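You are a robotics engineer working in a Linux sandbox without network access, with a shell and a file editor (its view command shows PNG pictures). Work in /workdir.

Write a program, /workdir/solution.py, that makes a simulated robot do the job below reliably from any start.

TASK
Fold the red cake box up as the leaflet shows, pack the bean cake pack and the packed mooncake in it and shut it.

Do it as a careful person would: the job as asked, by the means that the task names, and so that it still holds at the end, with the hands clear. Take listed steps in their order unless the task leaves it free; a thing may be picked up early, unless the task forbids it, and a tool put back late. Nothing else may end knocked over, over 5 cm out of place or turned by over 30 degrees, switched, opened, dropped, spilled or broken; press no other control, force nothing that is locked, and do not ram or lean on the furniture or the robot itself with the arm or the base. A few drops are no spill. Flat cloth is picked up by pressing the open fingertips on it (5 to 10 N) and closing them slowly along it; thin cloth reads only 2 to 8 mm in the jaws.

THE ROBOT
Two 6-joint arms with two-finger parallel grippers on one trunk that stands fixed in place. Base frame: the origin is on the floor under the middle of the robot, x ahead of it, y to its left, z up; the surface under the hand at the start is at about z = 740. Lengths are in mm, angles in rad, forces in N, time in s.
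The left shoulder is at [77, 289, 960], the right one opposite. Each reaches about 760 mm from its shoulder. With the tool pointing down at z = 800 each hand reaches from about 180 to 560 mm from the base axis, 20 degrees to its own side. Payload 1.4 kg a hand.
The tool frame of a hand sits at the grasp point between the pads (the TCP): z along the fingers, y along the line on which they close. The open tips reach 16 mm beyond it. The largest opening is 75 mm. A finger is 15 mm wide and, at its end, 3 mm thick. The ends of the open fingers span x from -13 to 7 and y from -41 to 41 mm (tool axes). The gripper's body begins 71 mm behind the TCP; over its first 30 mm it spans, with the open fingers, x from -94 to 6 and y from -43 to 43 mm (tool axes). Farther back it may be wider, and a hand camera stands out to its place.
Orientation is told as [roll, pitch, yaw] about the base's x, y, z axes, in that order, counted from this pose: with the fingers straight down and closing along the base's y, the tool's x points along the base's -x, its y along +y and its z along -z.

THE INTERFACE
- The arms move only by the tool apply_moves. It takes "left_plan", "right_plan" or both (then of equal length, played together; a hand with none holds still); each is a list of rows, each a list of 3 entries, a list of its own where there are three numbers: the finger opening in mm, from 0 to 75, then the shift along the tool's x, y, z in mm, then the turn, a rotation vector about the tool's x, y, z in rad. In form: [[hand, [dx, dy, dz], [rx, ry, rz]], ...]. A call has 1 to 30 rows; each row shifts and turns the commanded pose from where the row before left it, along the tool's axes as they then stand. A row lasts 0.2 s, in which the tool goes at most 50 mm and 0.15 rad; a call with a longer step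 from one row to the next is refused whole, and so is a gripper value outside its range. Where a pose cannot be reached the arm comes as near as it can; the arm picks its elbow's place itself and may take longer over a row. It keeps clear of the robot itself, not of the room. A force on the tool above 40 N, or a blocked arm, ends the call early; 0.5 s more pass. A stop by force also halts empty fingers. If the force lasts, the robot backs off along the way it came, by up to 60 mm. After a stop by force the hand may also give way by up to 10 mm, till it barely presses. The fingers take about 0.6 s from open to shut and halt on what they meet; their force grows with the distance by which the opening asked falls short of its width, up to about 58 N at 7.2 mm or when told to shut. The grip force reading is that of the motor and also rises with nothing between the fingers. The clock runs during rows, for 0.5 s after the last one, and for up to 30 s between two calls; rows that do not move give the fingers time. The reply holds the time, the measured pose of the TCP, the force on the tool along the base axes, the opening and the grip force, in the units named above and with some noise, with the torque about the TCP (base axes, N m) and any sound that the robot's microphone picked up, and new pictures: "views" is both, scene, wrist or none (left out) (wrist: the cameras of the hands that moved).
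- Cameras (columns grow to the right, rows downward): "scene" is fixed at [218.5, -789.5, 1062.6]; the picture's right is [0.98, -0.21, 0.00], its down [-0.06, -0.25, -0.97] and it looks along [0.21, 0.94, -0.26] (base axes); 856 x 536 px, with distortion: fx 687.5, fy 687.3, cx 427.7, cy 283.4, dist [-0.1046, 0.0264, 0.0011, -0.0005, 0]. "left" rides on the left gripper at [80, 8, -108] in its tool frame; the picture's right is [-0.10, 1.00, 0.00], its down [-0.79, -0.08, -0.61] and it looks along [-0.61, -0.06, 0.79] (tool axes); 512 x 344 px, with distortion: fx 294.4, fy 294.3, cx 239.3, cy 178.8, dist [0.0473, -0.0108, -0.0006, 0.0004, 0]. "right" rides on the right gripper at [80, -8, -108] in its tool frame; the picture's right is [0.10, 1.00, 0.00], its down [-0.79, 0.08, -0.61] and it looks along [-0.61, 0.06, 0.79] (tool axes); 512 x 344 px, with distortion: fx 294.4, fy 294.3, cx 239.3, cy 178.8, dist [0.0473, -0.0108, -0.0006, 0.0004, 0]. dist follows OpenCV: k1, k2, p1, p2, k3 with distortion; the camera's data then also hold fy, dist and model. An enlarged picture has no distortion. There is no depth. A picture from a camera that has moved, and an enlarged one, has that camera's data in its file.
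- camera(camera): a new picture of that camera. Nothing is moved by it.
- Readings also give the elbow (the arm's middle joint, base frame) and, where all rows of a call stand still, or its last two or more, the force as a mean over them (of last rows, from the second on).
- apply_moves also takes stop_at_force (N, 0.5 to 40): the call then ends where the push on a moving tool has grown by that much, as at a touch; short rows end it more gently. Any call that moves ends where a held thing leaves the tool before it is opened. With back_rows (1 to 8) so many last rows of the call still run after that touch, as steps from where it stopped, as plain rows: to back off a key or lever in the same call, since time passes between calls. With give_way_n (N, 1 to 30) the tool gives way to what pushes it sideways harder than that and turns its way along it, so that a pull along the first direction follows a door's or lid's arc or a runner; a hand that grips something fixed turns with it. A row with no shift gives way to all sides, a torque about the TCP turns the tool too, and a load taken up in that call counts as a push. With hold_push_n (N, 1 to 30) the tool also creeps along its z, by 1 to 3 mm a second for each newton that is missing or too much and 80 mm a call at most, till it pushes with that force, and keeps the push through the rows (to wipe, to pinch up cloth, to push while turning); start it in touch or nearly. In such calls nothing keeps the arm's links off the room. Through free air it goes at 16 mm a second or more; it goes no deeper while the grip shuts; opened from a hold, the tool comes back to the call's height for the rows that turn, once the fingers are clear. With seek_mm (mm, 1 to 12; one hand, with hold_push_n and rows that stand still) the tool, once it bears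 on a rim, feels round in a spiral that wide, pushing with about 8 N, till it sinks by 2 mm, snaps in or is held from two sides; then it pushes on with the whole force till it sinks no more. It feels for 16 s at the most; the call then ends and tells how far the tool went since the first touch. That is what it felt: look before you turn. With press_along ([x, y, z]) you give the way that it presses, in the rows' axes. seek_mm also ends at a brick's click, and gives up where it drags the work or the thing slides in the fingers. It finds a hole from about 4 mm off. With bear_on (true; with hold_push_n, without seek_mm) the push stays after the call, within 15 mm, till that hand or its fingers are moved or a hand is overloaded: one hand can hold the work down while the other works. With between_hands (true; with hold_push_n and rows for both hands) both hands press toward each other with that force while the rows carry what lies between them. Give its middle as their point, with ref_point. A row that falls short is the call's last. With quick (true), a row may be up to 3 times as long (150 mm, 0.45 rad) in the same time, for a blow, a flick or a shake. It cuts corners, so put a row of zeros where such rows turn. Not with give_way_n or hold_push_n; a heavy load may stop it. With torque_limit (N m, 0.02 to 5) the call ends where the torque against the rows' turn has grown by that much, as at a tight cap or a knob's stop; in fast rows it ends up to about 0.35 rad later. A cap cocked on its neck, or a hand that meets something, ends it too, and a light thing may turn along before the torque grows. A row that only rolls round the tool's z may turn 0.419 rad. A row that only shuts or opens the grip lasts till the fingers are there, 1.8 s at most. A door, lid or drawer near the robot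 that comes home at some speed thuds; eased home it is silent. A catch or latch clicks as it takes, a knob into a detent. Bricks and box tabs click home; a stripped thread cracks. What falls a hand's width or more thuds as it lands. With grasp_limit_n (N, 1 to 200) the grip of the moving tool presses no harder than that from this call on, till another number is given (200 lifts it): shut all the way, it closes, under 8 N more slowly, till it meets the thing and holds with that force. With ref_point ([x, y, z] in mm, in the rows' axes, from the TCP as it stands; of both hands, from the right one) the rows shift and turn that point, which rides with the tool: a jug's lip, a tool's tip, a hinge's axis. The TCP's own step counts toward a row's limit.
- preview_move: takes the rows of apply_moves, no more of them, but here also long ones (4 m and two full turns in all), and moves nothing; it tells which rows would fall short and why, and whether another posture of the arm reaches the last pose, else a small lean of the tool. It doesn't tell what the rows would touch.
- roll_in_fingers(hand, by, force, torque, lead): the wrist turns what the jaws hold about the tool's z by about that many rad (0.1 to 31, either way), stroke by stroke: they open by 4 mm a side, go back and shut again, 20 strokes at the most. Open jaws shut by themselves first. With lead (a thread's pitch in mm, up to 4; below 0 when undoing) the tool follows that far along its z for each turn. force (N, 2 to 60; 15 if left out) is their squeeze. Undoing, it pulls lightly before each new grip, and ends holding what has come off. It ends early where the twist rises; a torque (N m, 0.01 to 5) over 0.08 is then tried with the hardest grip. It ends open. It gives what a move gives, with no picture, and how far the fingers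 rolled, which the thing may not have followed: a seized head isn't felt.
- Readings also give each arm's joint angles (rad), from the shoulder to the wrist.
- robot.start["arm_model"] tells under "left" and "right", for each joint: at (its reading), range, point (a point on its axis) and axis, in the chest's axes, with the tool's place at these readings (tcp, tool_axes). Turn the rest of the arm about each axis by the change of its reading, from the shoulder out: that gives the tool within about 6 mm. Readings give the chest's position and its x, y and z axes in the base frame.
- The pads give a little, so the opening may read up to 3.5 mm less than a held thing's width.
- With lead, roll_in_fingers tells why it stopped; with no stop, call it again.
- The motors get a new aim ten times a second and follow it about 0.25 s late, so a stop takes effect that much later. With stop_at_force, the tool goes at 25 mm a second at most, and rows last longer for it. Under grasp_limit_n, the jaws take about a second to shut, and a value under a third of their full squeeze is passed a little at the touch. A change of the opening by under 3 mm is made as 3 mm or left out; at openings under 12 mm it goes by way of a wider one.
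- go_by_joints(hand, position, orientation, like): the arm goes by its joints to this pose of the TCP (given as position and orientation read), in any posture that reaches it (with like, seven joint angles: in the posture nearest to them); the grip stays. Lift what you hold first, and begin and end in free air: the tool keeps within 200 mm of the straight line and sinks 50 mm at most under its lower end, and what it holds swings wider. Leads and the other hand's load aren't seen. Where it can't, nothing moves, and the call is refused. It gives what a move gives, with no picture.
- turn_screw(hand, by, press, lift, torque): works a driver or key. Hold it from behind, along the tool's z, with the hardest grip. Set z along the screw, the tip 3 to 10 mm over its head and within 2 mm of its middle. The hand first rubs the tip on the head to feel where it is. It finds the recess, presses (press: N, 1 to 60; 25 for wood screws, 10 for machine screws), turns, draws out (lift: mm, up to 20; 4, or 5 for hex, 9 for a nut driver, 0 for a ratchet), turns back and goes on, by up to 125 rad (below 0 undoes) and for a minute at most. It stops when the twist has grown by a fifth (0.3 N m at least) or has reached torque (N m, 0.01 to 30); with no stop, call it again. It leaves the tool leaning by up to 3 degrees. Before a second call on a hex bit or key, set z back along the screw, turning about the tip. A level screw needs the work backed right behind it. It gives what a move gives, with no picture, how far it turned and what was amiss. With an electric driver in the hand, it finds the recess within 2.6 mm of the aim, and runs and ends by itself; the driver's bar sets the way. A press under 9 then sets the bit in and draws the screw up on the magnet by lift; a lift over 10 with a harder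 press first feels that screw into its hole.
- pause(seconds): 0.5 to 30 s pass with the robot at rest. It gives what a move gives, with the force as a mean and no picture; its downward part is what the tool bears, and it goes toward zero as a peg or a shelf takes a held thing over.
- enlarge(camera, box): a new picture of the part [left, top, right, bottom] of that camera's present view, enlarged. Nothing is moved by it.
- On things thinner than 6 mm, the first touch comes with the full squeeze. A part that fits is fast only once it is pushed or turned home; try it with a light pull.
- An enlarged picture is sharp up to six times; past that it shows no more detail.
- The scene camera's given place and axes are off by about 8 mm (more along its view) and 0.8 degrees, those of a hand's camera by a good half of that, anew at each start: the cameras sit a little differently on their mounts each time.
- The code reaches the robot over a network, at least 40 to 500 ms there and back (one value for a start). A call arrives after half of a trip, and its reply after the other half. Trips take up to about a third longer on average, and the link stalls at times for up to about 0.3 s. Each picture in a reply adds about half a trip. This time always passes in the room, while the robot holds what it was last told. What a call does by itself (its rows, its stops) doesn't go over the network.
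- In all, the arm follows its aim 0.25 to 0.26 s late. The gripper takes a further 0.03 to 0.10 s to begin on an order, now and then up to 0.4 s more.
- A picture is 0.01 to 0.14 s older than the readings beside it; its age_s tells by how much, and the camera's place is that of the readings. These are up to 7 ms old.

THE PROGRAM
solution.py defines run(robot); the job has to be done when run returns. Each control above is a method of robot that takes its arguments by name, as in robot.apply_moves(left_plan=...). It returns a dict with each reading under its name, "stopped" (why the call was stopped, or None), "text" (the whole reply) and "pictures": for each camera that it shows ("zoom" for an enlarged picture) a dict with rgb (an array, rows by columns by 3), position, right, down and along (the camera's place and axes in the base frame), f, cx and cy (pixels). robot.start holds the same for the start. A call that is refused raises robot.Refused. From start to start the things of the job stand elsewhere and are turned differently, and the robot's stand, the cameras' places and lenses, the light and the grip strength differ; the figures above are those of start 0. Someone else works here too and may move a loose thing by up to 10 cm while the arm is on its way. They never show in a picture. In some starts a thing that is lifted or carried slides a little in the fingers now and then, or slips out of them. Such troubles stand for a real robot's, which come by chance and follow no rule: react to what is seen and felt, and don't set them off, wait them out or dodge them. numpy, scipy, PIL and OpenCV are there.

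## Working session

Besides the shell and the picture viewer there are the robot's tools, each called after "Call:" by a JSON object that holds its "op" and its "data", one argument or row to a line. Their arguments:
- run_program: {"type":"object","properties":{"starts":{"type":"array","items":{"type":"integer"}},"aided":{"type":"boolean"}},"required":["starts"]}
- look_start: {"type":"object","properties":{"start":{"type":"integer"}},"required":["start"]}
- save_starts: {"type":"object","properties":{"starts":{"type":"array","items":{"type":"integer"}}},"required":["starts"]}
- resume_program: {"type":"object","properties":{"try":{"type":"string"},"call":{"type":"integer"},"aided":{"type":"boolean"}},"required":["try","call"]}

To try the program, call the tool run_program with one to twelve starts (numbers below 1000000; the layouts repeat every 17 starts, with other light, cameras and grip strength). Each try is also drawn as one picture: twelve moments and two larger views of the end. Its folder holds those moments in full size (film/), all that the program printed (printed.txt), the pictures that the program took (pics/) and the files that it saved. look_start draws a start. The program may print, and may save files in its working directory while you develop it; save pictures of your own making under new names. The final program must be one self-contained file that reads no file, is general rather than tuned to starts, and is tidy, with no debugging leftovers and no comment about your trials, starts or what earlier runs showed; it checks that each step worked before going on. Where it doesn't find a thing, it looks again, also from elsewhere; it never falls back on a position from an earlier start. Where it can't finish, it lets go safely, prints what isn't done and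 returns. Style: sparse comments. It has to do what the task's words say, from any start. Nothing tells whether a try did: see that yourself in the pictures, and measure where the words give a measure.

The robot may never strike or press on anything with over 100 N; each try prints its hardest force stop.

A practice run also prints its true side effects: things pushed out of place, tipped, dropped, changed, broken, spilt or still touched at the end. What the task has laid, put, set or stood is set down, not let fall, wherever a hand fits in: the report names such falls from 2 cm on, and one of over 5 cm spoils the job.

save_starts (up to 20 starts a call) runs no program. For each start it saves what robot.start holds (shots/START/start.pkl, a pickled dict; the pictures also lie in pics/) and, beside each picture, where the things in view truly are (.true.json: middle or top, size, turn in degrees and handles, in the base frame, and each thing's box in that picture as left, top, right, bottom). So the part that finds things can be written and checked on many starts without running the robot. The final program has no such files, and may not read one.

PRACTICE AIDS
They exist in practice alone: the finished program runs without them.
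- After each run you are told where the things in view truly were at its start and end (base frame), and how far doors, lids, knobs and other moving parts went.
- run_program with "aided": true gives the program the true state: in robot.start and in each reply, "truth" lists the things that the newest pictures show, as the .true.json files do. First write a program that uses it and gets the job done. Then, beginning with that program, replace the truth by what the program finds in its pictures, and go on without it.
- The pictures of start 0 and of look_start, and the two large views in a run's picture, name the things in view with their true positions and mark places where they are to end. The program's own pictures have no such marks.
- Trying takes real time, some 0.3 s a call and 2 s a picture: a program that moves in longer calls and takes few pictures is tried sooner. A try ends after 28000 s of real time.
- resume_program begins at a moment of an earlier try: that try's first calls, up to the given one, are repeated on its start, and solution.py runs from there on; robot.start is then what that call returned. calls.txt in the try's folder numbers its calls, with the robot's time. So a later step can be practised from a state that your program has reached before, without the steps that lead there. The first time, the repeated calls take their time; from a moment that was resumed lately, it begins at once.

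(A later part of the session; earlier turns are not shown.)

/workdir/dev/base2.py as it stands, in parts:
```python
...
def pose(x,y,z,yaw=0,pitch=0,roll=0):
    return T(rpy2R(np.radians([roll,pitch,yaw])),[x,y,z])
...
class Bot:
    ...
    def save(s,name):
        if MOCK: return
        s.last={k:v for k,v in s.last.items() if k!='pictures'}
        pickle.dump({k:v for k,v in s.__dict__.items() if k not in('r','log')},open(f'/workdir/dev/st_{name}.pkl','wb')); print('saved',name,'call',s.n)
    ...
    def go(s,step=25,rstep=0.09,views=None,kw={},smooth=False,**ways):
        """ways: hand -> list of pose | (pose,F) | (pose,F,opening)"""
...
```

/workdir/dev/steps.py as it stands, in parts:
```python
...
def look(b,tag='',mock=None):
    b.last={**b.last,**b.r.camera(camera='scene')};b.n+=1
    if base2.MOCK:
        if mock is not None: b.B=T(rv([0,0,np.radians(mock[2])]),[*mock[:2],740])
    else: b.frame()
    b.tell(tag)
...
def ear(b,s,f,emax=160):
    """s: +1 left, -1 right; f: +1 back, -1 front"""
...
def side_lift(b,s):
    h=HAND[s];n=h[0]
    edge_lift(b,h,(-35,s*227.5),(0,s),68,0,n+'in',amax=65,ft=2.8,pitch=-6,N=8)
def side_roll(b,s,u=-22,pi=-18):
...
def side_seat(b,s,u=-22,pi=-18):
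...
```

```bash
cd /workdir; cat dev/steps.py
```

```text
from base2 import *
import base2
UPV=np.array([0,0,1.])
HAND={1:'left',-1:'right'}
def cs(a): return np.cos(np.radians(a)),np.sin(np.radians(a))
def mp(s,u,v,z,yaw=0,pitch=0,roll=0): return pose(u,s*v,z,s*yaw,pitch,s*roll)
def mv(s,u,v,z): return np.array([u,s*v,z],float)
def sh(M,u=0,v=0,z=0): return T(np.eye(3),[u,v,z])@M
def work(b,h,L,N=12,k=.5,**kw):
    """h moves along L while the other hand holds the box down and pushes back"""
    g='left' if h=='right' else 'right';L=[w if isinstance(w,tuple) else (w,None) for w in L]
    b.go(**{h:L,g:[(None,-N*UPV-(0 if w[1] is None else k*np.array(w[1])*[1,1,0])) for w in L]},**kw)
def look(b,tag='',mock=None):
    b.last={**b.last,**b.r.camera(camera='scene')};b.n+=1
    if base2.MOCK:
        if mock is not None: b.B=T(rv([0,0,np.radians(mock[2])]),[*mock[:2],740])
    else: b.frame()
    b.tell(tag)
def hp(s,u,v,z,lean=30,yaw=-90): return mp(s,u,v,z,yaw,-lean)
def press(b,h,M,N=12,views='scene',**o):
    b.go(**{h:[sh(M,z=5),(None,-N*UPV)]},step=12,views=views,**o)
def drag(b,x,y,yaw,v=125,N=8,u=0):
    G=np.linalg.inv(b.B)@T(rv([0,0,np.radians(yaw)]),[x,y,740]);P={s:hp(s,u,v,3,25,-75) for s in HAND}
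    b.go(**{HAND[s]:[(sh(P[s],z=70),None,0),sh(P[s],z=20)] for s in HAND})
    W={}
    for s in HAND:
        d=(G@P[s])[:3,3]-P[s][:3,3];f=d/np.linalg.norm(d)*N*.55-N*UPV
        W[HAND[s]]=[P[s],(None,-N*UPV),(None,f)]+[(lerp(np.eye(4),G,t)@P[s],f) for t in(.33,.67,1)]+[(None,-N*UPV),None,sh(G@P[s],z=60)]
    b.go(**W,step=12);look(b,'dragged',(x,y,yaw))
def edge_lift(b,h,p,out,L,yaw,name,amax=50,fp=6,ft=2,lean=8,pitch=0,op=75,N=12):
    out=np.array([*out,0.]);P=np.array([*p,0.]);s=np.sign(out@[-np.sin(np.radians(yaw)),np.cos(np.radians(yaw)),0])
    O=T(np.eye(3),[0,-op/2*s,0]);Oi=np.linalg.inv(O);R=rod(np.cross(out,UPV),np.radians(-lean))@pose(0,0,0,yaw,pitch)[:3,:3]
    def at(r,z): return T(R,P+r*out+z*UPV)@O
    def now(): q=(b.tip(h)@Oi)[:3,3]-P;return np.array([q@out,q[2]])
    b.go(**{h:[(at(10,50),None,op),at(9,12)]})
    b.go(**{h:[at(8,3),(at(8,0),-3*UPV)]},step=6);z0=now()[1];print(name,'down',now(),end=' ')
    work(b,h,[(at(-3,z0),-3*UPV-3*out),(None,-3*UPV-7*out)],N,step=4);r0,z1=now();print('edge',now(),end=' ')
    def arc(a,d=0):
        c,sn=cs(a);return at(r0-L+(L+d)*c,z1+(L+d)*sn),-fp*(c*out+sn*UPV)+min(a/19,1)*ft*(c*UPV-sn*out),None,{name:a}
    work(b,h,[arc(a) for a in np.linspace(0,amax,int(amax/6)+2)],N,step=8);b.tell('lifted',h)
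    work(b,h,[arc(amax,5)[0],arc(amax,18)[0],(at(r0+12,z1+(L+18)*cs(amax)[1]),None,None,{name:amax*.4})],N,step=10)
def wing_lift(b):
    M=hp(-1,175,45,0,30,-55)
    b.go(left=(pose(198,110,70,0,-8),None,75),right=(sh(M,z=50),None,0));press(b,'right',M)
    edge_lift(b,'left',(198,133),(0,1),56,0,'lwing',pitch=-8,amax=55)
    b.go(right=[sh(M,z=8),sh(M,z=50)],left=(pose(198,170,70,10,-5,-30),None,0))
def lid_arc(a,r=135,v=55,F=1.2):
    c,s=cs(a);return pose(61.5+r*c,v,r*s,np.interp(a,[30,70],[18,0]),0,np.interp(a,[40,80,130,170],[-58,-45,-45,-30])),np.array([-s,0,c])*F,None,{'back':a+4}
def raise_lid(b,top=60):
    M=hp(-1,0,35,0,32)
    W=lambda v,z,r=-58:pose(198,v,z,18,0,r)
    b.go(right=[sh(M,z=50)],left=[W(160,40),W(150,15)]);press(b,'right',M,left=[W(140,6),W(135,5)]);b.tell('ready','left')
    b.ang['lwing']=50
    work(b,'left',[(W(100,5),[0,-1,0]),(W(80,8),[0,-2,0]),(W(55,14),[0,-3,0])],k=1.3,step=8);b.tell('under','left')
    b.go(left=[lid_arc(a) for a in range(10,top+1,10)],step=12);b.tell('up','left')
    b.go(left=[lid_arc(a,F=0)[:3]+({'back':max(a+4,.47*top)},) for a in np.arange(top-15,14,-15)]+[lid_arc(15,v=160)[0]]);b.ang['lwing']=25;b.tell('rest')
    b.go(right=[sh(M,z=8),sh(M,z=60)])
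def slide(b,x,y,N=8):
    M=hp(-1,0,0,3,32);d=1.35*(np.linalg.inv(b.B)@[x,y,740,1])[:3];f=d/np.linalg.norm(d)*N*.55-N*UPV;E=sh(M,*d)
    b.go(right=[sh(M,z=60),sh(M,z=20)],left=pose(110,200,110,10,0,-40))
    b.go(right=[M,(M,-N*UPV),(M,f),(E,f),(E,-N*UPV),E,sh(E,z=50)],step=12);look(b,'slid',(x,y,0))
def front_crease(b,top=60):
    M=hp(-1,-105,35,0,32);a0=b.ang['back']
    def arc(t,a,F=0,r=90,v=58):
        c,s=cs(t);c2,s2=cs(t+a)
        return pose(-61.5+123*c+r*c2,v,123*s+r*s2,np.interp(t+a,[45,90],[28,0]),0,np.interp(t+a,[50,90],[-60,-45])),np.array([-s2,0,c2])*F,None,{'back':180}
    b.go(right=[sh(M,z=50)],left=[arc(0,a0-16,v=170)[0]]);press(b,'right',M,left=[arc(0,a0-16,v=100)[0],arc(0,a0-16)[0]])
    b.go(left=[arc(0,a0-4)[:3]]+[arc(t,a0+min(t,22)-4,1)[:3] for t in range(10,top+1,10)],step=15,views='scene');b.tell('tilted','left')
    b.go(left=[arc(t,a0-4)[:3] for t in np.arange(top-10,15,-10)],step=20);b.tell('back','left')
    b.go(right=[sh(M,z=5),sh(M,z=15),sh(M,z=30),sh(M,z=70)],left=[arc(12,a0-4)[0],arc(5,a0-6)[0],arc(0,a0-16)[0],arc(0,a0-16,v=170)[0]],step=15);b.ang['front']=27
def front_wall(b,v=45,top=152):
    M=hp(-1,18,55,0,33);a0=b.ang['front']
    def arc(a,F=2.5):
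        c,s=cs(a);k=np.interp(a,[70,100],[20,0]);r=np.interp(a,[70,100],[68,52]);F*=a>a0+5
        return pose(-61.5-r*c-5*s,v,max(r*s-k,6)+1.5-4*min(c,0),-90,-25),np.array([s,0,c])*F,0,{'front':max(a,a0)}
    P=arc(a0)[0]
    b.go(left=[pose(0,190,120,-45,-15,-15),sh(P,-15,0,70)],right=sh(M,z=70));press(b,'right',M,14,left=[sh(P,-15),sh(P,-10)])
    work(b,'left',[arc(a) for a in np.arange(a0,91,10)],N=14,step=8);b.tell(90,'left')
    work(b,'left',[arc(a,3.5) for a in np.arange(100,141,10)],step=8);b.tell(140,'left')
    for F in (6,9,12,14,16,18):
        a=b.ang['front'] if not base2.MOCK else 132+F*1.4
        if a>top-2: break
        work(b,'left',[arc(min(a+6,top+2),F)],N=10,step=4,k=0);b.tell(F,'left')
    work(b,'left',[arc(a,0)[:3]+({'front':max(a,90)},) for a in(140,125,110,95,80)]+[pose(-95,v,100,-90,-25)],step=12);b.tell('rest','left')
    b.go(right=[sh(M,z=6),sh(M,z=100)])
def back_wall(b,top=152):
    M=pose(-15,-125,0,0,0,38);a0=b.ang['back']
    def arc(a,F=1.1,v=60,r=162,G=0):
        c,s=cs(a);t=np.interp(r,[50,162],[1,0])
        return pose(61.5+r*c+4*t*s,v-10*t,r*s+t*(1.5-4*c),np.interp(a,[20,75],[35,0])-25*t,0,np.interp(a,[50,90],[-58,-45])+12*t),np.array([-s,0,c])*F-np.array([c,0,s])*G,None,{'back':min(max(a+4-4*t,a0),140+30*t)}
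    b.go(right=[hp(-1,0,150,110),sh(M,z=90)],left=[pose(0,190,130,-45,-15,-15),pose(100,200,130,20,0,-40)])
    b.go(right=sh(M,z=30),left=arc(a0-12,0,170));press(b,'right',M,9);b.go(left=[arc(a0-12,0,v) for v in(100,60)])
    work(b,'left',[arc(a) for a in np.arange(a0,81,10)],N=9,step=15);b.tell(80,'left')
    work(b,'left',[arc(a) for a in np.arange(90,131,10)],N=9,step=15);b.tell(130,'left')
    work(b,'left',[arc(132,200/r,r=r,G=120/r) for r in(140,120,100)],N=9,step=10);b.tell('r100','left')
    work(b,'left',[arc(135,200/r,r=r,G=120/r) for r in(80,65,50)],N=9,step=8);b.tell('r55','left')
    for F in (6,9,12,14,16,18):
        a=b.ang['back'] if not base2.MOCK else 132+F*1.4
        if a>top-2: break
        work(b,'left',[arc(min(a+6,top+2),F,r=50)],N=9,step=4,k=0);b.tell(F,'left')
    b.snap('back');a=b.ang['back']
    b.go(left=[arc(x,0,r=r)[:3]+({'back':max(88,x)},) for x,r in zip(np.linspace(a,80,8),np.linspace(50,150,8))]+[arc(70,0,170)[0]],step=20);b.tell('rest','left')
def ear(b,s,f,emax=160):
    """s: +1 left, -1 right; f: +1 back, -1 front"""
    h=HAND[s];n=h[0]+('be' if f>0 else 'fe');w='back' if f>0 else 'front';a=b.ang.get(w,88)-3;e0=b.ang.get(n,-25)
    def arc(e,d=5,F=0,r=45,dz=0,E=None):
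        p=pt({w:a,n:e},n,f*(61.5+18),s*(85+r),-d);nn=frames({w:a,n:e})[n][:3,2]
        o=tab(e,[20,50,120,150],[(30,0,-58),(45,15,-45),(45,15,-45),(60,15,-45)] if f>0 else [(-115,-30,30),(-115,-30,30),(-105,-45,5),(-105,-45,0)])
        return mp(s,p[0],s*p[1],p[2]+dz,*o),nn*F,0,{n:max(e,e0) if E is None else E}
    b.go(**{h:[arc(e0,10,r=100,dz=70),arc(e0,18,r=90),arc(e0,18)]},views='scene')
    b.go(**{h:[arc(e,F=1.2) for e in np.linspace(e0,90,9)]},step=10);b.tell(n+' 90',h)
    b.go(**{h:[arc(e,F=1.5) for e in range(105,emax,15)]+[arc(emax,F=2.5)]},step=10);b.tell(n,h)
    b.go(**{h:[arc(e,E=max(e,85)) for e in range(130,69,-15)]+[arc(70,25,E=85)[0],arc(70,50,dz=60)[0]]},step=15);b.tell('rest',h)
def side_pt(s,o,be,r,d=3,u=-22):
    n=HAND[s][0];A={n+'out':o,n+'top':be/2,n+'in':be/2}
    return pt(A,n+'in',u,s*(163.1+r),-d),frames(A)[n+'in'][:3,2],A
def side_lift(b,s):
    h=HAND[s];n=h[0]
    edge_lift(b,h,(-35,s*227.5),(0,s),68,0,n+'in',amax=65,ft=2.8,pitch=-6,N=8)
def side_roll(b,s,u=-22,pi=-18):
    h=HAND[s];n=h[0];g=HAND[-s]
    def at(o,t,i,r,roll,op=0,F=0,G=0,d=3):
        A={n+'out':o,n+'top':t,n+'in':i};f=frames(A)[n+'in'];p=pt(A,n+'in',u,s*(163.1+r),-(d if op==0 else 2))
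        return T(rv([np.radians(-s*roll),0,0])@pose(0,0,0,0,pi)[:3,:3],p)@T(np.eye(3),[0,s*(op/2+min(op,1.5)),0]),f[:3,2]*F+f[:3,1]*s*G,op,A
    def W(L,tag,**k): work(b,h,L,N=8,k=.8,**k);b.tell(tag,h)
    b.go(**{h:[(mp(s,u,260,60,0,0,-30),None,0),mp(s,u,245,15,0,0,-50)]},views='scene')
    W([(mp(s,u,205,7,0,0,-50),None),at(0,12,30,30,52,F=1),at(15,15,38,30,50,F=2),at(30,16,40,30,47,F=2),at(45,16,40,30,44,F=2),at(60,16,40,29,40,F=2)],'60',step=10)
    W([at(75,16,40,28,35,F=2),at(90,17,42,27,30,F=3,G=1.5)],'90',step=10)
    W([at(90,20,45,26,28,20,F=5,G=3),at(90,30,45,26,26,40,F=6.5,G=3.5)],'t30',step=5,smooth=True)
    W([at(90,45,45,26,22,40,F=6.5,G=3.5),at(90,60,45,26,19,40,F=6.5,G=3.5)],'t60',step=5,smooth=True)
    W([at(90,75,45,27,16,38,F=6.5,G=3.5),at(90,90,45,28,13,36,F=6.5,G=3.5)],'t90',step=5,smooth=True)
    W([at(90,90,55,34,10,32,F=6,G=5),at(90,90,65,40,6,28,F=5,G=5),at(90,90,75,45,2,22,F=2,G=5)],'i75',step=5,smooth=True)
    b.go(**{h:[(mp(s,u,84.8,24,0,pi),None,0)]+[(None,None,0)]*4},views='both');b.tell('pinch',h);print(b.last[h+'_opening'],b.last[h+'_finger_force'])
def tab(x,X,Y): return [np.interp(x,X,y) for y in np.array(Y,float).T]
def hold(b,s,v=46,N=8):
    h=HAND[s];M=hp(s,-61.5,v,38,35)
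    b.go(**{h:[(sh(M,0,s*30,70),None,50),sh(M,0,s*18,34),M]},step=15)
    b.go(**{h:[(None,None,0)]*4});b.go(**{h:[(sh(M,z=-1),-N*UPV)]},views='scene');b.ang['front']=90;b.tell('held',h);print(b.last[h+'_opening'],b.last[h+'_finger_force'])
def nudge(b,s):
    h=HAND[s]
    def at(a,v=112,r=135): c,sn=cs(a);return mp(s,61.5+r*c+6,v,r*sn,20,0,-50)
    b.go(**{h:[mp(s,40,190,110,20,0,-45),at(62,175),at(62)]});b.go(**{h:[(at(80),None,None,{'back':84}),(at(97),[-.5,0,0],None,{'back':100})]},step=8);b.tell('nudge',h)
    b.go(**{h:[(at(72),None,None,{'back':88}),at(72,175)]},step=12)
def side_seat(b,s,u=-22,pi=-18):
    h=HAND[s];P=b.tip(h)[:3,3];print('pinch at',P)
    b.go(**{h:[(None,None,0)]*3},kw=dict(grasp_limit_n=9));M=b.want(h)
    b.go(**{h:[(M,-10*UPV),(sh(M,z=-14),-18*UPV)]},step=4,views='wrist');b.tell('drag',h)
    b.go(**{h:[(sh(M,z=-10),None)]});b.go(**{h:[(None,None,24)]*3},kw=dict(grasp_limit_n=200))
    M=pose(u+12,P[1]-s*3,76,0,pi)
    b.go(**{h:[sh(M,-8,s*2,-20),sh(M,0,0,14),(None,None,0),(None,None,0),(None,None,0)]})
    b.go(**{h:[M,(M,-4*UPV)]},step=5,views='wrist');b.tell('on top',h)
    if b.tip(h)[2,3]>70: b.go(**{h:[(M,-16*UPV)]},views='wrist');b.tell('seated',h)
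    b.go(**{h:[M,sh(M,0,s*10,40)]})
def release(b,s):
    h=HAND[s];M=b.want(h);b.go(**{h:[(None,None,30)]*3+[sh(M,0,s*35,50),sh(M,0,s*80,90)]})
def flatten(b):
    def at(w,l,d=5): return pose(*pt({'back':88,'lid':l,'lwing':w},'lwing',198,122,d),20,0,-50)
    b.go(left=[pose(0,190,150,20,0,-45),sh(at(22,-4),-20,50),at(22,-4,15)],views='scene')
    b.go(left=[(at(22,-4),[.5,0,0]),(at(0,-14),[2,0,0],None,{'lwing':0,'lid':-14}),(at(-25,-20),[2,-.5,0],None,{'lwing':-25,'lid':-20})],step=8,views='scene');b.tell('flat','left')
    b.go(left=[(at(0,-8),None,None,{'lwing':0,'lid':-8}),at(10,-4,20),sh(at(10,-4,20),0,50)],step=15,views='scene');b.tell('rest')
```

```bash
cd /workdir; cat dev/boxm.py; cat dev/mock.py; cat dev/orient.py; cat dev/sheet.py dev/cam0.py dev/fit_outline.py; ls runs | tail -5; ls runs/060_start1 runs/060_start1/*
```

```text
import numpy as np
from kin import *
def rect(u0,u1,v0,v1): return [(u0,v0),(u1,v0),(u1,v1),(u0,v1)]
def mirror(P,su=1,sv=1): return [(u*su,v*sv) for u,v in P]
EAR=[(64.5,85),(127,85),(124.5,115),(111,140),(67.5,140),(64.5,137)]
WING=[(131,77),(243,77),(218,133),(180,133),(165,124),(150,112),(138,98),(132,86)]
TUCK=[(249.5,-72),(290,-72),(299.5,-69),(307,-62),(309.5,-52),(309.5,52),(307,62),(299.5,69),(290,72),(249.5,72)]
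# name: parent, point on hinge (u,v), outward direction, outline in the flat blank
PAN={'base':(None,None,None,rect(-61.5,61.5,-88.2,88.2)),
 'front':('base',(-61.5,0),(-1,0),rect(-129.3,-61.5,-85,85)),
 'back':('base',(61.5,0),(1,0),rect(61.5,129.6,-85,85)),
 'lid':('back',(129.6,0),(1,0),rect(129.6,249.5,-77,77)),
 'tuck':('lid',(249.5,0),(1,0),TUCK)}
for _n,_s in (('l',1),('r',-1)):
    PAN[_n+'fe']=('front',(0,85*_s),(0,_s),mirror(EAR,-1,_s))
    PAN[_n+'be']=('back',(0,85*_s),(0,_s),mirror(EAR,1,_s))
    PAN[_n+'wing']=('lid',(0,77*_s),(0,_s),mirror(WING,1,_s))
    PAN[_n+'out']=('base',(0,88.2*_s),(0,_s),mirror(rect(-62.7,62.7,88.2,156.3),1,_s))
    PAN[_n+'top']=(_n+'out',(0,156.3*_s),(0,_s),mirror(rect(-60,60,156.3,163.1),1,_s))
    PAN[_n+'in']=(_n+'top',(0,163.1*_s),(0,_s),mirror([(-58.5,163.1),(58.5,163.1),(55.5,227.5),(-55.5,227.5)],1,_s))
TRUTH={'front wall':'front','back wall':'back','lid':'lid','tuck flap':'tuck'}
for _n,_w in (('l','left'),('r','right')):
    TRUTH.update({_w+' front ear':_n+'fe',_w+' back ear':_n+'be',_w+' lid wing':_n+'wing',_w+' outer wall':_n+'out',_w+' wall top':_n+'top',_w+' inner wall':_n+'in'})
def frames(A):
    """flat-blank coordinates (mid plane z=0) -> box frame"""
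    F={'base':T(np.eye(3),[0,0,1.5])}
    for n,(par,p,d,_) in PAN.items():
        if par:
            R=rod(np.array([d[1],-d[0],0.]),np.radians(A.get(n,0)));p=np.array([*p,0.])
            F[n]=F[par]@T(R,p-R@p)
    return F
def pt(A,n,u,v,w=0): return (frames(A)[n]@[u,v,w,1])[:3]
def sdist(P,poly):
    poly=np.array(poly,float);a=poly;b=np.roll(poly,-1,0);e=b-a
    d=P[:,None,:2]-a;t=np.clip((d*e).sum(2)/(e*e).sum(1),0,1);r=np.linalg.norm(d-t[...,None]*e,axis=2).min(1)
    c=e[:,0]*d[...,1]-e[:,1]*d[...,0];ins=(c>=0).all(1)|(c<=0).all(1)
    return np.hypot(np.where(ins,0,r),P[:,2])-1.5
def hand(op):
    """tool-frame points: part -> (points, radius)"""
    f=[]
    for h in np.arange(0,76,4):
        t=3+.2*h if h<20 else 7+(h-20)*.35; x0=-7-.37*h if h<16 else -13-(h-16)*1.3
        for x in np.linspace(x0,6,int((6-x0)/5)+2):
            for y in (0,t/2,t):
                f+=[(x,s*(op/2+y),16-h) for s in (1,-1)]
    f=np.array(f);g=np.mgrid[-94:7:6.25,-43:44:7.16,-101:-70:7.5].reshape(3,-1).T
    return dict(tip=(f[f[:,2]>-5],0),fing=(f[f[:,2]<=-5],0),body=(g,0),cam=(np.array([[80.,0,-108]]),20),stick=(np.linspace([6,0,-100],[75,0,-115],10),7),
       j6=(np.linspace([-44,0,-110],[-44,0,-240],14),32))
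def clear(K,q,op,B,A):
    M,J,P=K.fk(q,True);M=np.linalg.inv(B)@M;H={k:(p@M[:3,:3].T+M[:3,3],r) for k,(p,r) in hand(op).items()}
    Bi=np.linalg.inv(B);w=(M@[-44,0,-166,1])[:3];ax=Bi[:3,:3]@J[3:,4];ax=ax*np.sign(ax@(w-(Bi@[*P[0],1])[:3]))
    H['j5']=(np.linspace(w,w+60*ax,6),32);F=frames(A);o={}
    for k,(p,r) in H.items():
        o[k,'table']=p[:,2].min()-r
        for n,f in F.items(): o[k,n]=sdist((p-f[:3,3])@f[:3,:3],PAN[n][3]).min()-r
    return o
"""python3 dev/mock.py START [state]: kinematic dry run of solution.py with a crude body / hand-hand check"""
import sys,os,pickle,json,glob,runpy,traceback; sys.path.insert(0,'/workdir/dev')
from kin import *
import base2
def handpts(op):
    P=[((80,0,-108),25),((45,0,-95),10)]
    for y in (-1,1):
        for x in (0,-44,-88): P+=[((x,y*37,-77),7),((x,y*37,-96),7)]
        P+=[((0,y*(op/2+2),14),3),((0,y*(op/2+6),-25),8),((-40,y*(op/2+6),-25),8)]
    P+=[((-44,0,-130),32),((-44,0,-180),32)]
    return np.array([p for p,r in P],float),np.array([r for p,r in P],float)
def parts(K,q,op):
    M,J,P=K.fk(q,True);A=J[3:].T
    tp=lambda L:np.array(L,float)@M[:3,:3].T+M[:3,3]
    seg=lambda a,b,n=6:a+np.linspace(0,1,n)[:,None]*(b-a)
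    w=tp([[-44,0,-166]])[0]
    return dict(cam=(tp([[80,0,-108]]),25),stick=(tp([[55,0,-98],[30,0,-92]]),12),body=(tp([[x,y,z] for x in(0,-44,-88) for y in(-37,0,37) for z in(-77,-96)]),15),
      fing=(tp([[x,y*op/2,z] for x,z in((0,14),(0,-25),(-40,-25)) for y in(-1,1)]),10),j6=(seg(tp([[-44,0,-110]])[0],w,4),36),
      j5=(seg(w,w+A[4]*np.sign(A[4]@(w-P[0]))*60,4),45),j4=(seg(w,P[3],4),42),fore=(seg(P[3],P[2],12),46))
WARN={}
class Mock:
    class Refused(Exception): pass
    def __init__(s,n,state):
        s.start=pickle.load(open(f'/workdir/shots/{n}/start.pkl','rb'));s.K={h:Kin(s.start,h) for h in base2.H}
        tr={}
        for f in glob.glob(f'/workdir/shots/{n}/pics/*.true.json'):
            j=json.load(open(f))
            for t in (j if isinstance(j,list) else j.get('things',j)): tr[t['name']]=t
        s.start['truth']=list(tr.values());s.L=dict(s.start)
        s.cmd={h:T(rpy2R(s.L[h+'_orientation']),s.L[h+'_position']) for h in base2.H}
        if state:
            d=pickle.load(open(f'/workdir/dev/st_{state}.pkl','rb'));s.L={**s.L,**d['last']};s.cmd=d['cmd'];s.start=s.L
        s.op={h:s.L[h+'_opening'] for h in base2.H};s.n=0;s.t=0;s.q={h:np.array(s.L[h+'_joint angles'])[IDX] for h in base2.H}
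    def apply_moves(s,left_plan=None,right_plan=None,**kw):
        s.n+=1;warn={}
        for i in range(len(left_plan or right_plan)):
            s.t+=.2
            for h,p in (('left',left_plan),('right',right_plan)):
                if p:
                    assert np.linalg.norm(p[i][1])<=50 and np.linalg.norm(p[i][2])<=.15,('row too long',h,p[i])
                    s.cmd[h]=s.cmd[h]@T(rv(p[i][2]),p[i][1]);s.op[h]=p[i][0]
            W={}
            for h in base2.H:
                P,r=handpts(s.op[h]);P=P@s.cmd[h][:3,:3].T+s.cmd[h][:3,3];W[h]=P,r
                d=(np.hypot(np.maximum(P[:,0]-166,0),np.maximum(P[:,2]-835,0))-r).min()
                if d<3: warn[h+' body']=min(d,warn.get(h+' body',9))
            for h in base2.H: s.q[h]=s.K[h].ik(s.cmd[h],s.q[h],6)[0]
            a,b=[parts(s.K[h],s.q[h],s.op[h]) for h in base2.H]
            d,m,n=min((np.linalg.norm(a[m][0][:,None]-b[n][0],axis=2).min()-a[m][1]-b[n][1],m,n) for m in a for n in b)
            if d<int(os.environ.get('D',30)): warn[m+'-'+n]=min(d,warn.get(m+'-'+n,99))
        s.L=dict(s.L,stopped=None,text='');s.t+=.5
        for h in base2.H:
            q,e=s.K[h].ik(s.cmd[h],np.array(s.L[h+'_joint angles'])[IDX]);j=np.zeros(7);j[IDX]=q
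            if e>1: warn[h+' cmd reach']=e
            s.L.update({h+'_position':s.cmd[h][:3,3].tolist(),h+'_orientation':R2rpy(s.cmd[h][:3,:3]).tolist(),h+'_joint angles':j.tolist(),h+'_opening':s.op[h]})
        key=where()
        for k,v in warn.items(): WARN[key,k]=min(WARN.get((key,k),999),round(v))
        return s.L
    def pause(s,seconds): return s.L
    def camera(s,camera): return dict(s.L,pictures={camera:{'rgb':np.zeros((9,9,3),np.uint8)}})
    def enlarge(s,camera,box): return {'pictures':{'zoom':{'rgb':np.zeros((9,9,3),np.uint8)}}}
def where(): return ' '.join(f'{f.name[:6]}:{f.lineno}' for f in traceback.extract_stack() if 'solution' in f.filename or 'steps' in f.filename)
def check(K,q,op,B,A,h,dev=0):
    if dev>3: k=(where(),f'{h[0]} lean');WARN[k]=max(WARN.get(k,0),round(dev))
    for (a,n),d in base2.clear(K,q,op,B,A).items():
        if (a,n)!=('fing','front') and d<(-2.5 if a=='tip' else 1 if a=='fing' else 6): k=(where(),f'{h[0]} {a}-{n}');WARN[k]=min(WARN.get(k,99),round(d))
os.makedirs('/tmp/mock',exist_ok=True);os.chdir('/tmp/mock');base2.MOCK=check
m=Mock(int(sys.argv[1]),sys.argv[2] if len(sys.argv)>2 else None)
sys.stdout=open('/tmp/mock/out.txt','w')
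try: runpy.run_path('/workdir/solution.py')['run'](m)
except Exception as e: print('FAIL',[f'{os.path.basename(f.filename)}:{f.lineno}' for f in traceback.extract_tb(e.__traceback__)[3:]],repr(e),file=sys.stderr)
G={}
for (w,k),v in WARN.items(): G.setdefault(w,[]).append(f'{k} {v}')
for w,L in G.items(): print('!!',w,'|',', '.join(L),file=sys.stderr)
print('calls',m.n,'time',round(m.t),file=sys.stderr)
"""search hand orientations along a fingertip path for the best clearance"""
import sys,pickle; sys.path.insert(0,'/workdir/dev')
from base2 import *
from functools import lru_cache
ST=pickle.load(open('/workdir/shots/1/start.pkl','rb'));KK={h:Kin(ST,h) for h in H}
@lru_cache(None)
def HP(op):
    o={}
    for k,(p,r) in hand(op).items():
        if k=='fing': p=p[::3]
        if k=='body': p=p[(np.abs(p[:,1])>40)|(p[:,0]<-90)|(p[:,0]>0)][::2]
        o[k]=(p,r)
    return o
def score(M,op,A,touch,F=None,detail=False):
    F=F or frames(A);M=M@TTi;o={}
    for k,(p,r) in HP(op).items():
        p=p@M[:3,:3].T+M[:3,3]
        if k!='tip': o[k,'table']=p[:,2].min()-r+(8 if k=='fing' else 0)
        for n,f in F.items():
            if k=='tip' and n in touch: continue
            d=sdist((p-f[:3,3])@f[:3,:3],PAN[n][3]).min()-r
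            o[k,n]=d*2+6 if k=='fing' and n in touch else d+6 if k in('fing','tip') else d
    k=min(o,key=o.get)
    return (o[k],k) if detail else o[k]
def reach(h,M,B):
    K=KK[h];lo=K.rng[:,0]+.12;hi=K.rng[:,1]-.12;lo[2]+=.4
    W=B@M@TTi;q=K.q0.copy();q,e=K.ik(W,q,25)
    cam=(W@[80,0,-108,1])[:3]
    return e<1 and (q>lo).all() and (q<hi).all() and (cam[0]>205 or cam[2]>880)
def search(h,path,yaws,pitches,rolls,B=T(np.eye(3),[385,120,740]),cap=20,w=.04):
    """path: list of (tip, opening, angles, touched panels)"""
    G=[(y,p,r) for y in yaws for p in pitches for r in rolls];Rs=Rot.from_matrix([pose(0,0,0,*g)[:3,:3] for g in G]);Q=Rs.as_quat()
    D=np.degrees(2*np.arccos(np.clip(np.abs(Q@Q.T),0,1)));S=[]
    for p,op,A,touch in path:
        F=frames(A);s=np.array([score(pose(*p,*g),op,A,touch,F) for g in G])
        for i in np.where(s>min(4,s.max()-6))[0]:
            if not reach(h,pose(*p,*G[i]),B): s[i]=-30
        S.append(np.minimum(s,cap))
    C=(cap-S[0])**2/cap;back=[]
    for s in S[1:]:
        X=C[:,None]+w*D+(D>32)*1e3;back.append(X.argmin(0));C=X.min(0)+(cap-s)**2/cap
    i=C.argmin();I=[i]
    for k in back[::-1]: i=k[i];I.insert(0,i)
    for (p,op,A,touch),i,s in zip(path,I,S): print(np.round(p),G[i],round(s[i]),score(pose(*p,*G[i]),op,A,touch,detail=True)[1],'best',round(s.max()))
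def full(h,M,op,A,B=T(np.eye(3),[385,120,740]),skip=()):
    K=KK[h];q,e=K.ik(B@M@TTi,K.q0.copy(),40)
    o={k:v for k,v in clear(K,q,op,B,A).items() if k[0]!='tip' and k not in skip};k=min(o,key=o.get)
    return round(o[k]),k,round(e),np.round(q,2)
import sys,glob,os
from PIL import Image,ImageDraw
run=sorted(glob.glob('/workdir/runs/*'))[-1] if sys.argv[1]=='last' else glob.glob(f'/workdir/runs/{sys.argv[1]}*')[0]
pat=sys.argv[2] if len(sys.argv)>2 else 's_*.png'
nc=int(sys.argv[3]) if len(sys.argv)>3 else 3
fs=sorted(glob.glob(f'{run}/{pat}'))
if len(sys.argv)>4: fs=eval('fs['+sys.argv[4]+']')
if not fs: sys.exit('no pictures')
w=int(sys.argv[5]) if len(sys.argv)>5 else min(700,1500//nc);h=int(w*.63)
W=Image.new('RGB',(w*nc,h*((len(fs)+nc-1)//nc)))
for i,f in enumerate(fs):
    im=Image.open(f).convert('RGB').resize((w,h),Image.LANCZOS);ImageDraw.Draw(im).text((3,3),os.path.basename(f)[:-4],fill=(255,255,0));W.paste(im,((i%nc)*w,(i//nc)*h))
W.save('/tmp/a.png');print(run,len(fs))
import numpy as np, cv2
from kin import *
class Cam:
    def __init__(s,p):
        s.rgb=p['rgb']; R=np.array([p['right'],p['down'],p['along']]).T
        s.T=T(Rot.from_matrix(R).as_matrix(),p['position'])
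        s.f=p['f'];s.fy=p.get('fy',p['f']);s.cx=p['cx'];s.cy=p['cy'];s.d=np.array(p.get('dist',np.zeros(5)),float)
    def proj(s,P,Tc=None):
        Tc=s.T if Tc is None else Tc
        Q=(np.asarray(P,float)-Tc[:3,3])@Tc[:3,:3]
        z=np.maximum(Q[...,2],1e-3);x=Q[...,0]/z;y=Q[...,1]/z;r=np.minimum(x*x+y*y,2.0);k1,k2,p1,p2,k3=s.d
        g=1+k1*r+k2*r*r+k3*r**3
        return np.stack([s.f*(x*g+2*p1*x*y+p2*(r+2*x*x))+s.cx,s.fy*(y*g+p1*(r+2*y*y)+2*p2*x*y)+s.cy],-1)
def rect(c,B,Tc=None,sc=2.5,z=3,ur=(-150,330),vr=(-250,250)):
    u=np.arange(ur[1],ur[0],-1/sc);v=np.arange(vr[1],vr[0],-1/sc)
    U,V=np.meshgrid(u,v,indexing='ij');P=np.stack([U,V,U*0+z],-1)@B[:3,:3].T+B[:3,3]
    m=c.proj(P,Tc).astype(np.float32)
    return cv2.remap(c.rgb,m[...,0],m[...,1],cv2.INTER_CUBIC)
import sys; sys.path.insert(0,'/workdir/dev')
import pickle
from cam0 import *
from PIL import Image
from scipy.optimize import least_squares
np.set_printoptions(precision=2,suppress=True,linewidth=200)
st,log,Z=pickle.load(open('runs/004_start0/log.pkl','rb'))
B=T(rv([0,0,np.radians(1.1)]),[356.3,133.6,740])
segs=[((-129,15),(-129,80)),((-128,88),(-128,112)),((-126,121),(-116,137)),((-110,140),(-72,140)),((-58,168),(-56.5,224)),((58,168),(56.5,224)),((-16,228),(16,228)),((-54,228),(-46,228)),((46,228),(54,228)),((110,140),(72,140)),((126,121),(116,137)),((188,133),(219,133)),((224,128),(241,85)),((254,72),(292,72)),((309.5,0),(309.5,52))]
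P=[];N=[]
for a,b in segs:
    a=np.array(a,float);b=np.array(b,float);L=np.linalg.norm(b-a);t=(b-a)/L
    for s in np.linspace(0,1,max(2,int(L/3))):
        for m in (1,-1):
            P.append(np.r_[(a+s*(b-a))*[1,m],3]);N.append([t[1],-t[0]*m,0])
P=np.array(P)@B[:3,:3].T+B[:3,3];N=np.array(N)@B[:3,:3].T
def fit(cams):
    Tc=cams[0].T.copy()
    for rad in (22,12,6,3,3):
        obs=[]
        for c in cams:
            f=c.rgb.astype(np.float32);red=(f[...,0]-f[...,1])/(f.sum(2)+30);dark=(f.max(2)<85).astype(np.float32)
            s=np.linspace(-rad,rad,61);uv=c.proj(P[:,None]+s[None,:,None]*N[:,None],Tc).astype(np.float32)
            pr=cv2.remap(cv2.GaussianBlur(red,(0,0),1),uv[...,0],uv[...,1],cv2.INTER_LINEAR,borderValue=np.nan)
            dk=cv2.remap(dark,uv[...,0],uv[...,1],cv2.INTER_LINEAR).max(1)
            ok=np.isfinite(pr).all(1)&(dk<.5)&(np.abs(pr[:,0]-pr[:,-1])>0.2)
            w=np.abs(np.diff(pr,axis=1))**3;k=(w*(s[1:]+s[:-1])/2).sum(1)/w.sum(1)
            obs.append((c,ok,c.proj(P[ok]+k[ok,None]*N[ok],Tc)))
        def res(x):
            M=Tc@T(rv(x[3:]/300),x[:3]);o=[]
            for c,ok,uv in obs:
                a=c.proj(P[ok],M);t=c.proj(P[ok]+np.cross(N[ok],[0,0,1]),M)-a;t/=np.linalg.norm(t,axis=1)[:,None]
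                d=uv-a;o.append((d[:,0]*t[:,1]-d[:,1]*t[:,0])*294/c.f)
            return np.r_[np.concatenate(o),x*0.05]
        r=least_squares(res,np.zeros(6),loss='soft_l1',f_scale=.5);Tc=Tc@T(rv(r.x[3:]/300),r.x[:3])
    print(len(r.fun),np.std(r.fun),Tc[:3,3]-cams[0].T[:3,3],np.degrees(logR(Tc[:3,:3]@cams[0].T[:3,:3].T)))
    return Tc
ims=[]
for i in (1,2,3,4,5):
    cams=[Cam(z) for j,c,z in Z if j==i and c=='left']
    Tc=fit(cams)
    for c in cams:
        im=rect(c,B,Tc,sc=3.5,ur=(-140,320),vr=(-240,240)).astype(np.float32)
        im[im.max(2)<100]=np.nan; ims.append(im.astype(np.float16))
im=np.nan_to_num(np.nanmean(np.array(ims),0)).astype(np.uint8)
Image.fromarray(im).save('/tmp/rect.png')
im=im[:,:900].copy()
for u in range(-140,320,10):
    y=int((320-u)*3.5)
    for v in range(0,240,10): cv2.circle(im,(int((240-v)*3.5),y),2 if u%50==0 and v%50==0 else 1,(255,255,255) if u%50==0 or v%50==0 else (0,0,0),-1)
    if u%50==0: cv2.putText(im,str(u),(850,y+4),0,.5,(255,255,255))
for v in range(0,240,50): cv2.putText(im,str(v),(int((240-v)*3.5)-10,20),0,.5,(255,255,255))
Image.fromarray(im).save('/tmp/a.png')
056_start1
057_start1
058_start1
059_start1
060_start1
runs/060_start1/calls.txt
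runs/060_start1/film.png
runs/060_start1/printed.txt
runs/060_start1/solution.py

runs/060_start1:
calls.txt
film
film.png
pics
printed.txt
solution.py

runs/060_start1/film:
00_236s.png
01_239s.png
02_253s.png
03_253s.png
04_255s.png
05_269s.png
06_269s.png
07_276s.png
08_279s.png
09_279s.png
10_282s.png
11_282s.png

runs/060_start1/pics:
136_right.json
136_right.png
136_scene.json
136_scene.png
138_right.json
138_right.png
142_right.json
142_right.png
143_right.json
143_right.png
146_scene.json
146_scene.png
151_scene.json
151_scene.png
152_scene.json
152_scene.png
154_scene.json
154_scene.png
155_scene.json
155_scene.png
156_scene.json
156_scene.png
```

View /workdir/start0/pics/000_scene.png

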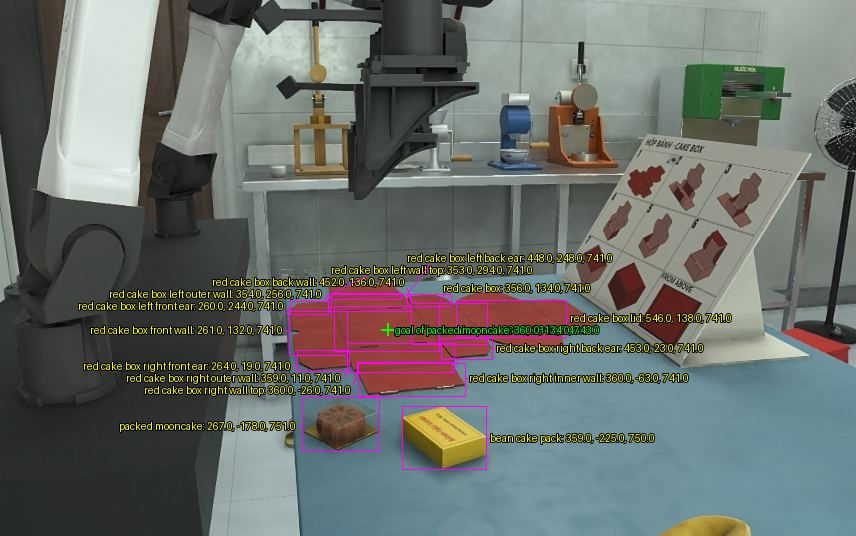

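View /workdir/runs/060_start1/film.png

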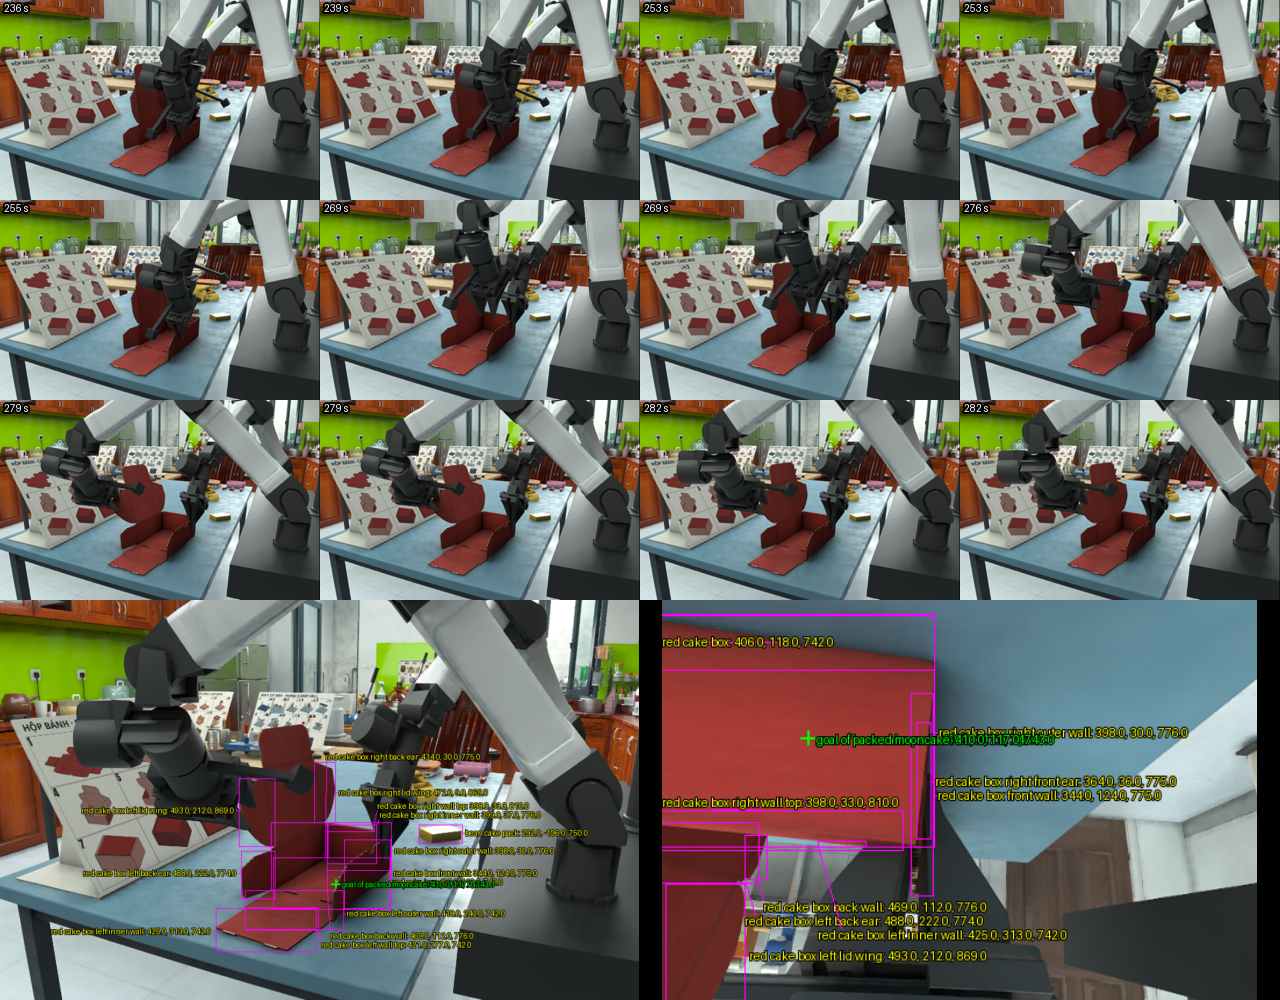

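```bash
cd /workdir; cat runs/060_start1/printed.txt; tail -5 runs/060_start1/calls.txt
```

```text
pinch at [-22.5 -75.5  32.2]
101 drag r[-23. -78.   8.] F[  0.5  -0.3 -20.7] (396, 119, -7, 0) back:87 rin:100 rout:90 rtop:81 heard: click, click
105 on top r[ -9. -73.  77.] F[ 0.9  0.7 -9.2] (396, 119, -7, 0) back:88 rin:99 rout:90 rtop:80
106 seated r[-11. -72.  73.] F[  0.3   0.1 -18.8] (396, 119, -7, 0) back:88 rin:89 rout:90 rtop:92
108 right done (396, 119, -7, 0) back:88 rin:89 rout:90 rtop:91
saved c11 call 108
113 held r[-60. -44.  40.] F[  0.7   1.9 -11.8] (406, 118, -5, 0) back:88 rin:89 rout:90 rtop:90
2.0 55.7
114 held (406, 118, -5, 0) back:88 rin:89 rout:90 rtop:90
saved c12 call 114
117 flat l[105. 120. 131.] F[ 1.2 -1.  -0.5] (406, 118, -5, 0) back:86 lbe:-18 lfe:-10 lid:-17 lwing:-21
118 rest (406, 118, -5, 0) back:88 lbe:-18 lwing:-4
saved c13 call 118
114 269.1 s camera
115 272.2 s apply_moves
116 276.2 s apply_moves
117 279.0 s apply_moves
118 281.5 s apply_moves
```

```bash
cd /workdir; cat > solution.py <<'E'
import sys; sys.path.insert(0,'/workdir/dev')
from steps import *
def run(robot):
    b=Bot(robot,'c13');b.show='back front lbe lfe lin ltop lout'.split()
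    b.go(left=[pose(20,200,130,20,0,-45)])
    ear(b,1,1)
    b.go(left=[pose(0,190,110,0,0,-30),pose(-30,190,110,-60,-15,0)])
    ear(b,1,-1);look(b,'ears');b.save('c14')
E
python3 dev/mock.py 1 c13
```

```text
!! run:6 ear:110 | l fing-lbe -1
!! run:6 ear:111 | l fing-lbe 0
!! run:8 ear:110 | l lean 12
!! run:8 ear:111 | l fing-lfe 1
!! run:8 ear:112 | l fing-lfe -1, l j5-lwing 6
!! run:8 ear:113 | l fing-lfe -1, l lean 4
calls 10 time 30
```

Call:
{"op": "resume_program", "data": {
  "try": "060_start1",
  "call": 118,
  "aided": true
}}

```text
start 1: the program ran to its end; ended at 314 s after 11 calls; force stops 0; side effects: gift front is still touched; picture: runs/061_start1/film.png
truly, at the start (base frame, mm): red cake box middle [379.0, 122.0, 741.0], turned -80.0 degrees; bean cake pack middle [292.0, -196.0, 750.0], turned 46.0 degrees; red cake box inside top [383.0, 123.0, 743.0], turned -80.0 degrees; packed mooncake middle [425.0, -250.0, 751.0], turned -151.0 degrees; red cake box left outer wall middle [359.0, 243.0, 741.0], turned to 0.0 degrees (shut 90.0, open 0.0); red cake box front wall middle [286.0, 106.0, 741.0], turned to 0.0 degrees (shut 90.0, open 0.0); red cake box left front ear middle [268.0, 217.0, 741.0], turned to -0.0 degrees (shut 90.0, open 0.0); red cake box left wall top middle [353.0, 280.0, 741.0], turned to 0.0 degrees (shut 90.0, open 0.0); red cake box back wall middle [474.0, 138.0, 741.0], turned to -0.0 degrees (shut 90.0, open 0.0); red cake box left back ear middle [453.0, 249.0, 741.0], turned to 0.0 degrees (shut 90.0, open 0.0); red cake box left inner wall middle [347.0, 316.0, 741.0], turned to 0.0 degrees (shut 90.0, open 0.0); red cake box right outer wall middle [400.0, 1.0, 741.0], turned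 to 0.0 degrees (shut 90.0, open 0.0); red cake box right front ear middle [305.0, -5.0, 741.0], turned to -0.0 degrees (shut 90.0, open 0.0); red cake box right back ear middle [491.0, 27.0, 741.0], turned to 0.0 degrees (shut 90.0, open 0.0); red cake box right wall top middle [406.0, -36.0, 741.0], turned to 0.0 degrees (shut 90.0, open 0.0); red cake box left lid wing middle [550.0, 255.0, 741.0], turned to 0.0 degrees (shut 90.0, open 0.0)
truly, at the end (base frame, mm): red cake box middle [406.0, 118.0, 742.0], turned -95.0 degrees; bean cake pack middle [292.0, -196.0, 750.0], turned 46.0 degrees; red cake box inside top [410.0, 117.0, 744.0], turned -95.0 degrees; red cake box right front ear middle [363.0, 36.0, 775.0], turned to 89.5 degrees (shut 90.0, open 0.0); red cake box front wall middle [344.0, 123.0, 775.0], turned to 88.9 degrees (shut 90.0, open 0.0); red cake box right inner wall middle [398.0, 37.0, 777.0], turned to 88.9 degrees (shut 90.0, open 0.0); red cake box right outer wall middle [397.0, 30.0, 776.0], turned to 89.6 degrees (shut 90.0, open 0.0); red cake box right wall top middle [397.0, 33.0, 810.0], turned to 90.5 degrees (shut 90.0, open 0.0); red cake box left front ear middle [379.0, 206.0, 775.0], turned to 88.8 degrees (shut 90.0, open 0.0); red cake box right back ear middle [432.0, 30.0, 776.0], turned to 89.5 degrees (shut 90.0, open 0.0); red cake box left wall top middle [421.0, 277.0, 742.0], turned to 0.3 degrees (shut 90.0, open 0.0); red cake box left outer wall middle [417.0, 240.0, 742.0], turned to 0.1 degrees (shut 90.0, open 0.0); red cake box left inner wall middle [424.0, 314.0, 743.0], turned to 0.2 degrees (shut 90.0, open 0.0); red cake box left back ear middle [449.0, 204.0, 776.0], turned to 78.9 degrees (shut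 90.0, open 0.0); red cake box left lid wing middle [489.0, 213.0, 870.0], turned to -3.6 degrees (shut 90.0, open 0.0); red cake box back wall middle [468.0, 112.0, 777.0], turned to 88.4 degrees (shut 90.0, open 0.0)
truly, parts that move: red cake box left outer wall turns from 90 (shut) to 0 (open) degrees: 0 at the start, 0 to 0.1 on the way, 0.1 at the end; red cake box front wall turns from 90 (shut) to 0 (open) degrees: 0 at the start, 0 to 88.9 on the way, 88.9 at the end; red cake box left front ear turns from 90 (shut) to 0 (open) degrees: -0 at the start, -10.2 to 172 on the way, 88.8 at the end; red cake box left wall top turns from 90 (shut) to 0 (open) degrees: 0 at the start, 0 to 0.3 on the way, 0.3 at the end; red cake box back wall turns from 90 (shut) to 0 (open) degrees: -0 at the start, -0 to 88.4 on the way, 88.4 at the end; red cake box left back ear turns from 90 (shut) to 0 (open) degrees: 0 at the start, -18.9 to 155.4 on the way, 78.9 at the end; red cake box left inner wall turns from 90 (shut) to 0 (open) degrees: 0 at the start, 0 to 0.2 on the way, 0.2 at the end; red cake box right outer wall turns from 90 (shut) to 0 (open) degrees: 0 at the start, 0 to 90.4 on the way, 89.6 at the end
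121 lbe 90 l[16. 88. 24.] F[ 1.4 -2.1 -1.2] (406, 117, -6, 1) back:88 front:89 lbe:90 lfe:-10
122 lbe l[46. 45. 24.] F[ 2.7 -2.1 -2. ] (406, 117, -6, 1) back:88 front:89 lbe:155 lfe:-10
123 rest l[ 37. 148.  81.] F[-0.5  0.9  1.5] (406, 117, -6, 1) back:88 front:89 lbe:79 lfe:-10
126 lfe 90 l[-21.  91.  21.] F[-0.1 -1.9  0.3] (406, 117, -6, 1) back:88 front:89 lbe:79 lfe:88
127 lfe l[-51.  43.  21.] F[-1.4 -1.  -0.7] (406, 118, -5, 1) back:88 front:89 lbe:79 lfe:172
128 rest l[-40. 147.  82.] F[-1.1  1.7  3.1] (406, 118, -5, 1) back:88 front:89 lbe:79 lfe:89
129 ears (406, 118, -5, 1) back:88 front:89 lbe:79 lfe:89
saved c14 call 129
```

```bash
cd /workdir; cat > solution.py <<'E'
import sys; sys.path.insert(0,'/workdir/dev')
from steps import *
def run(robot):
    b=Bot(robot,'c14');b.show='back front lbe lfe lin ltop lout'.split()
    b.go(left=[pose(-35,200,110,0,-6,0)])
    side_lift(b,1);look(b,'lifted');b.save('c15')
    side_roll(b,1);b.save('c16')
    side_seat(b,1);b.ang.update(ltop=90,lin=90);look(b,'left done');b.save('c17')
E
python3 dev/mock.py 1 c14
```

```text
!! run:7 side_r:127 W:125 work:12 | l fing-lin -1
!! run:7 side_r:133 | l fing-lfe -1, l fing-lout -1, l fing-ltop -1, l fing-lin -1
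!! run:8 side_s:146 | l fing-lfe -1, l fing-lout -1, l fing-ltop -1, l fing-lin -1
!! run:8 side_s:147 | l fing-lfe -1, l fing-lout -1, l fing-ltop -1, l fing-lin -1
!! run:8 side_s:148 | l fing-lfe -1, l fing-lout -1, l fing-ltop -1, l fing-lin -1
calls 22 time 46
```

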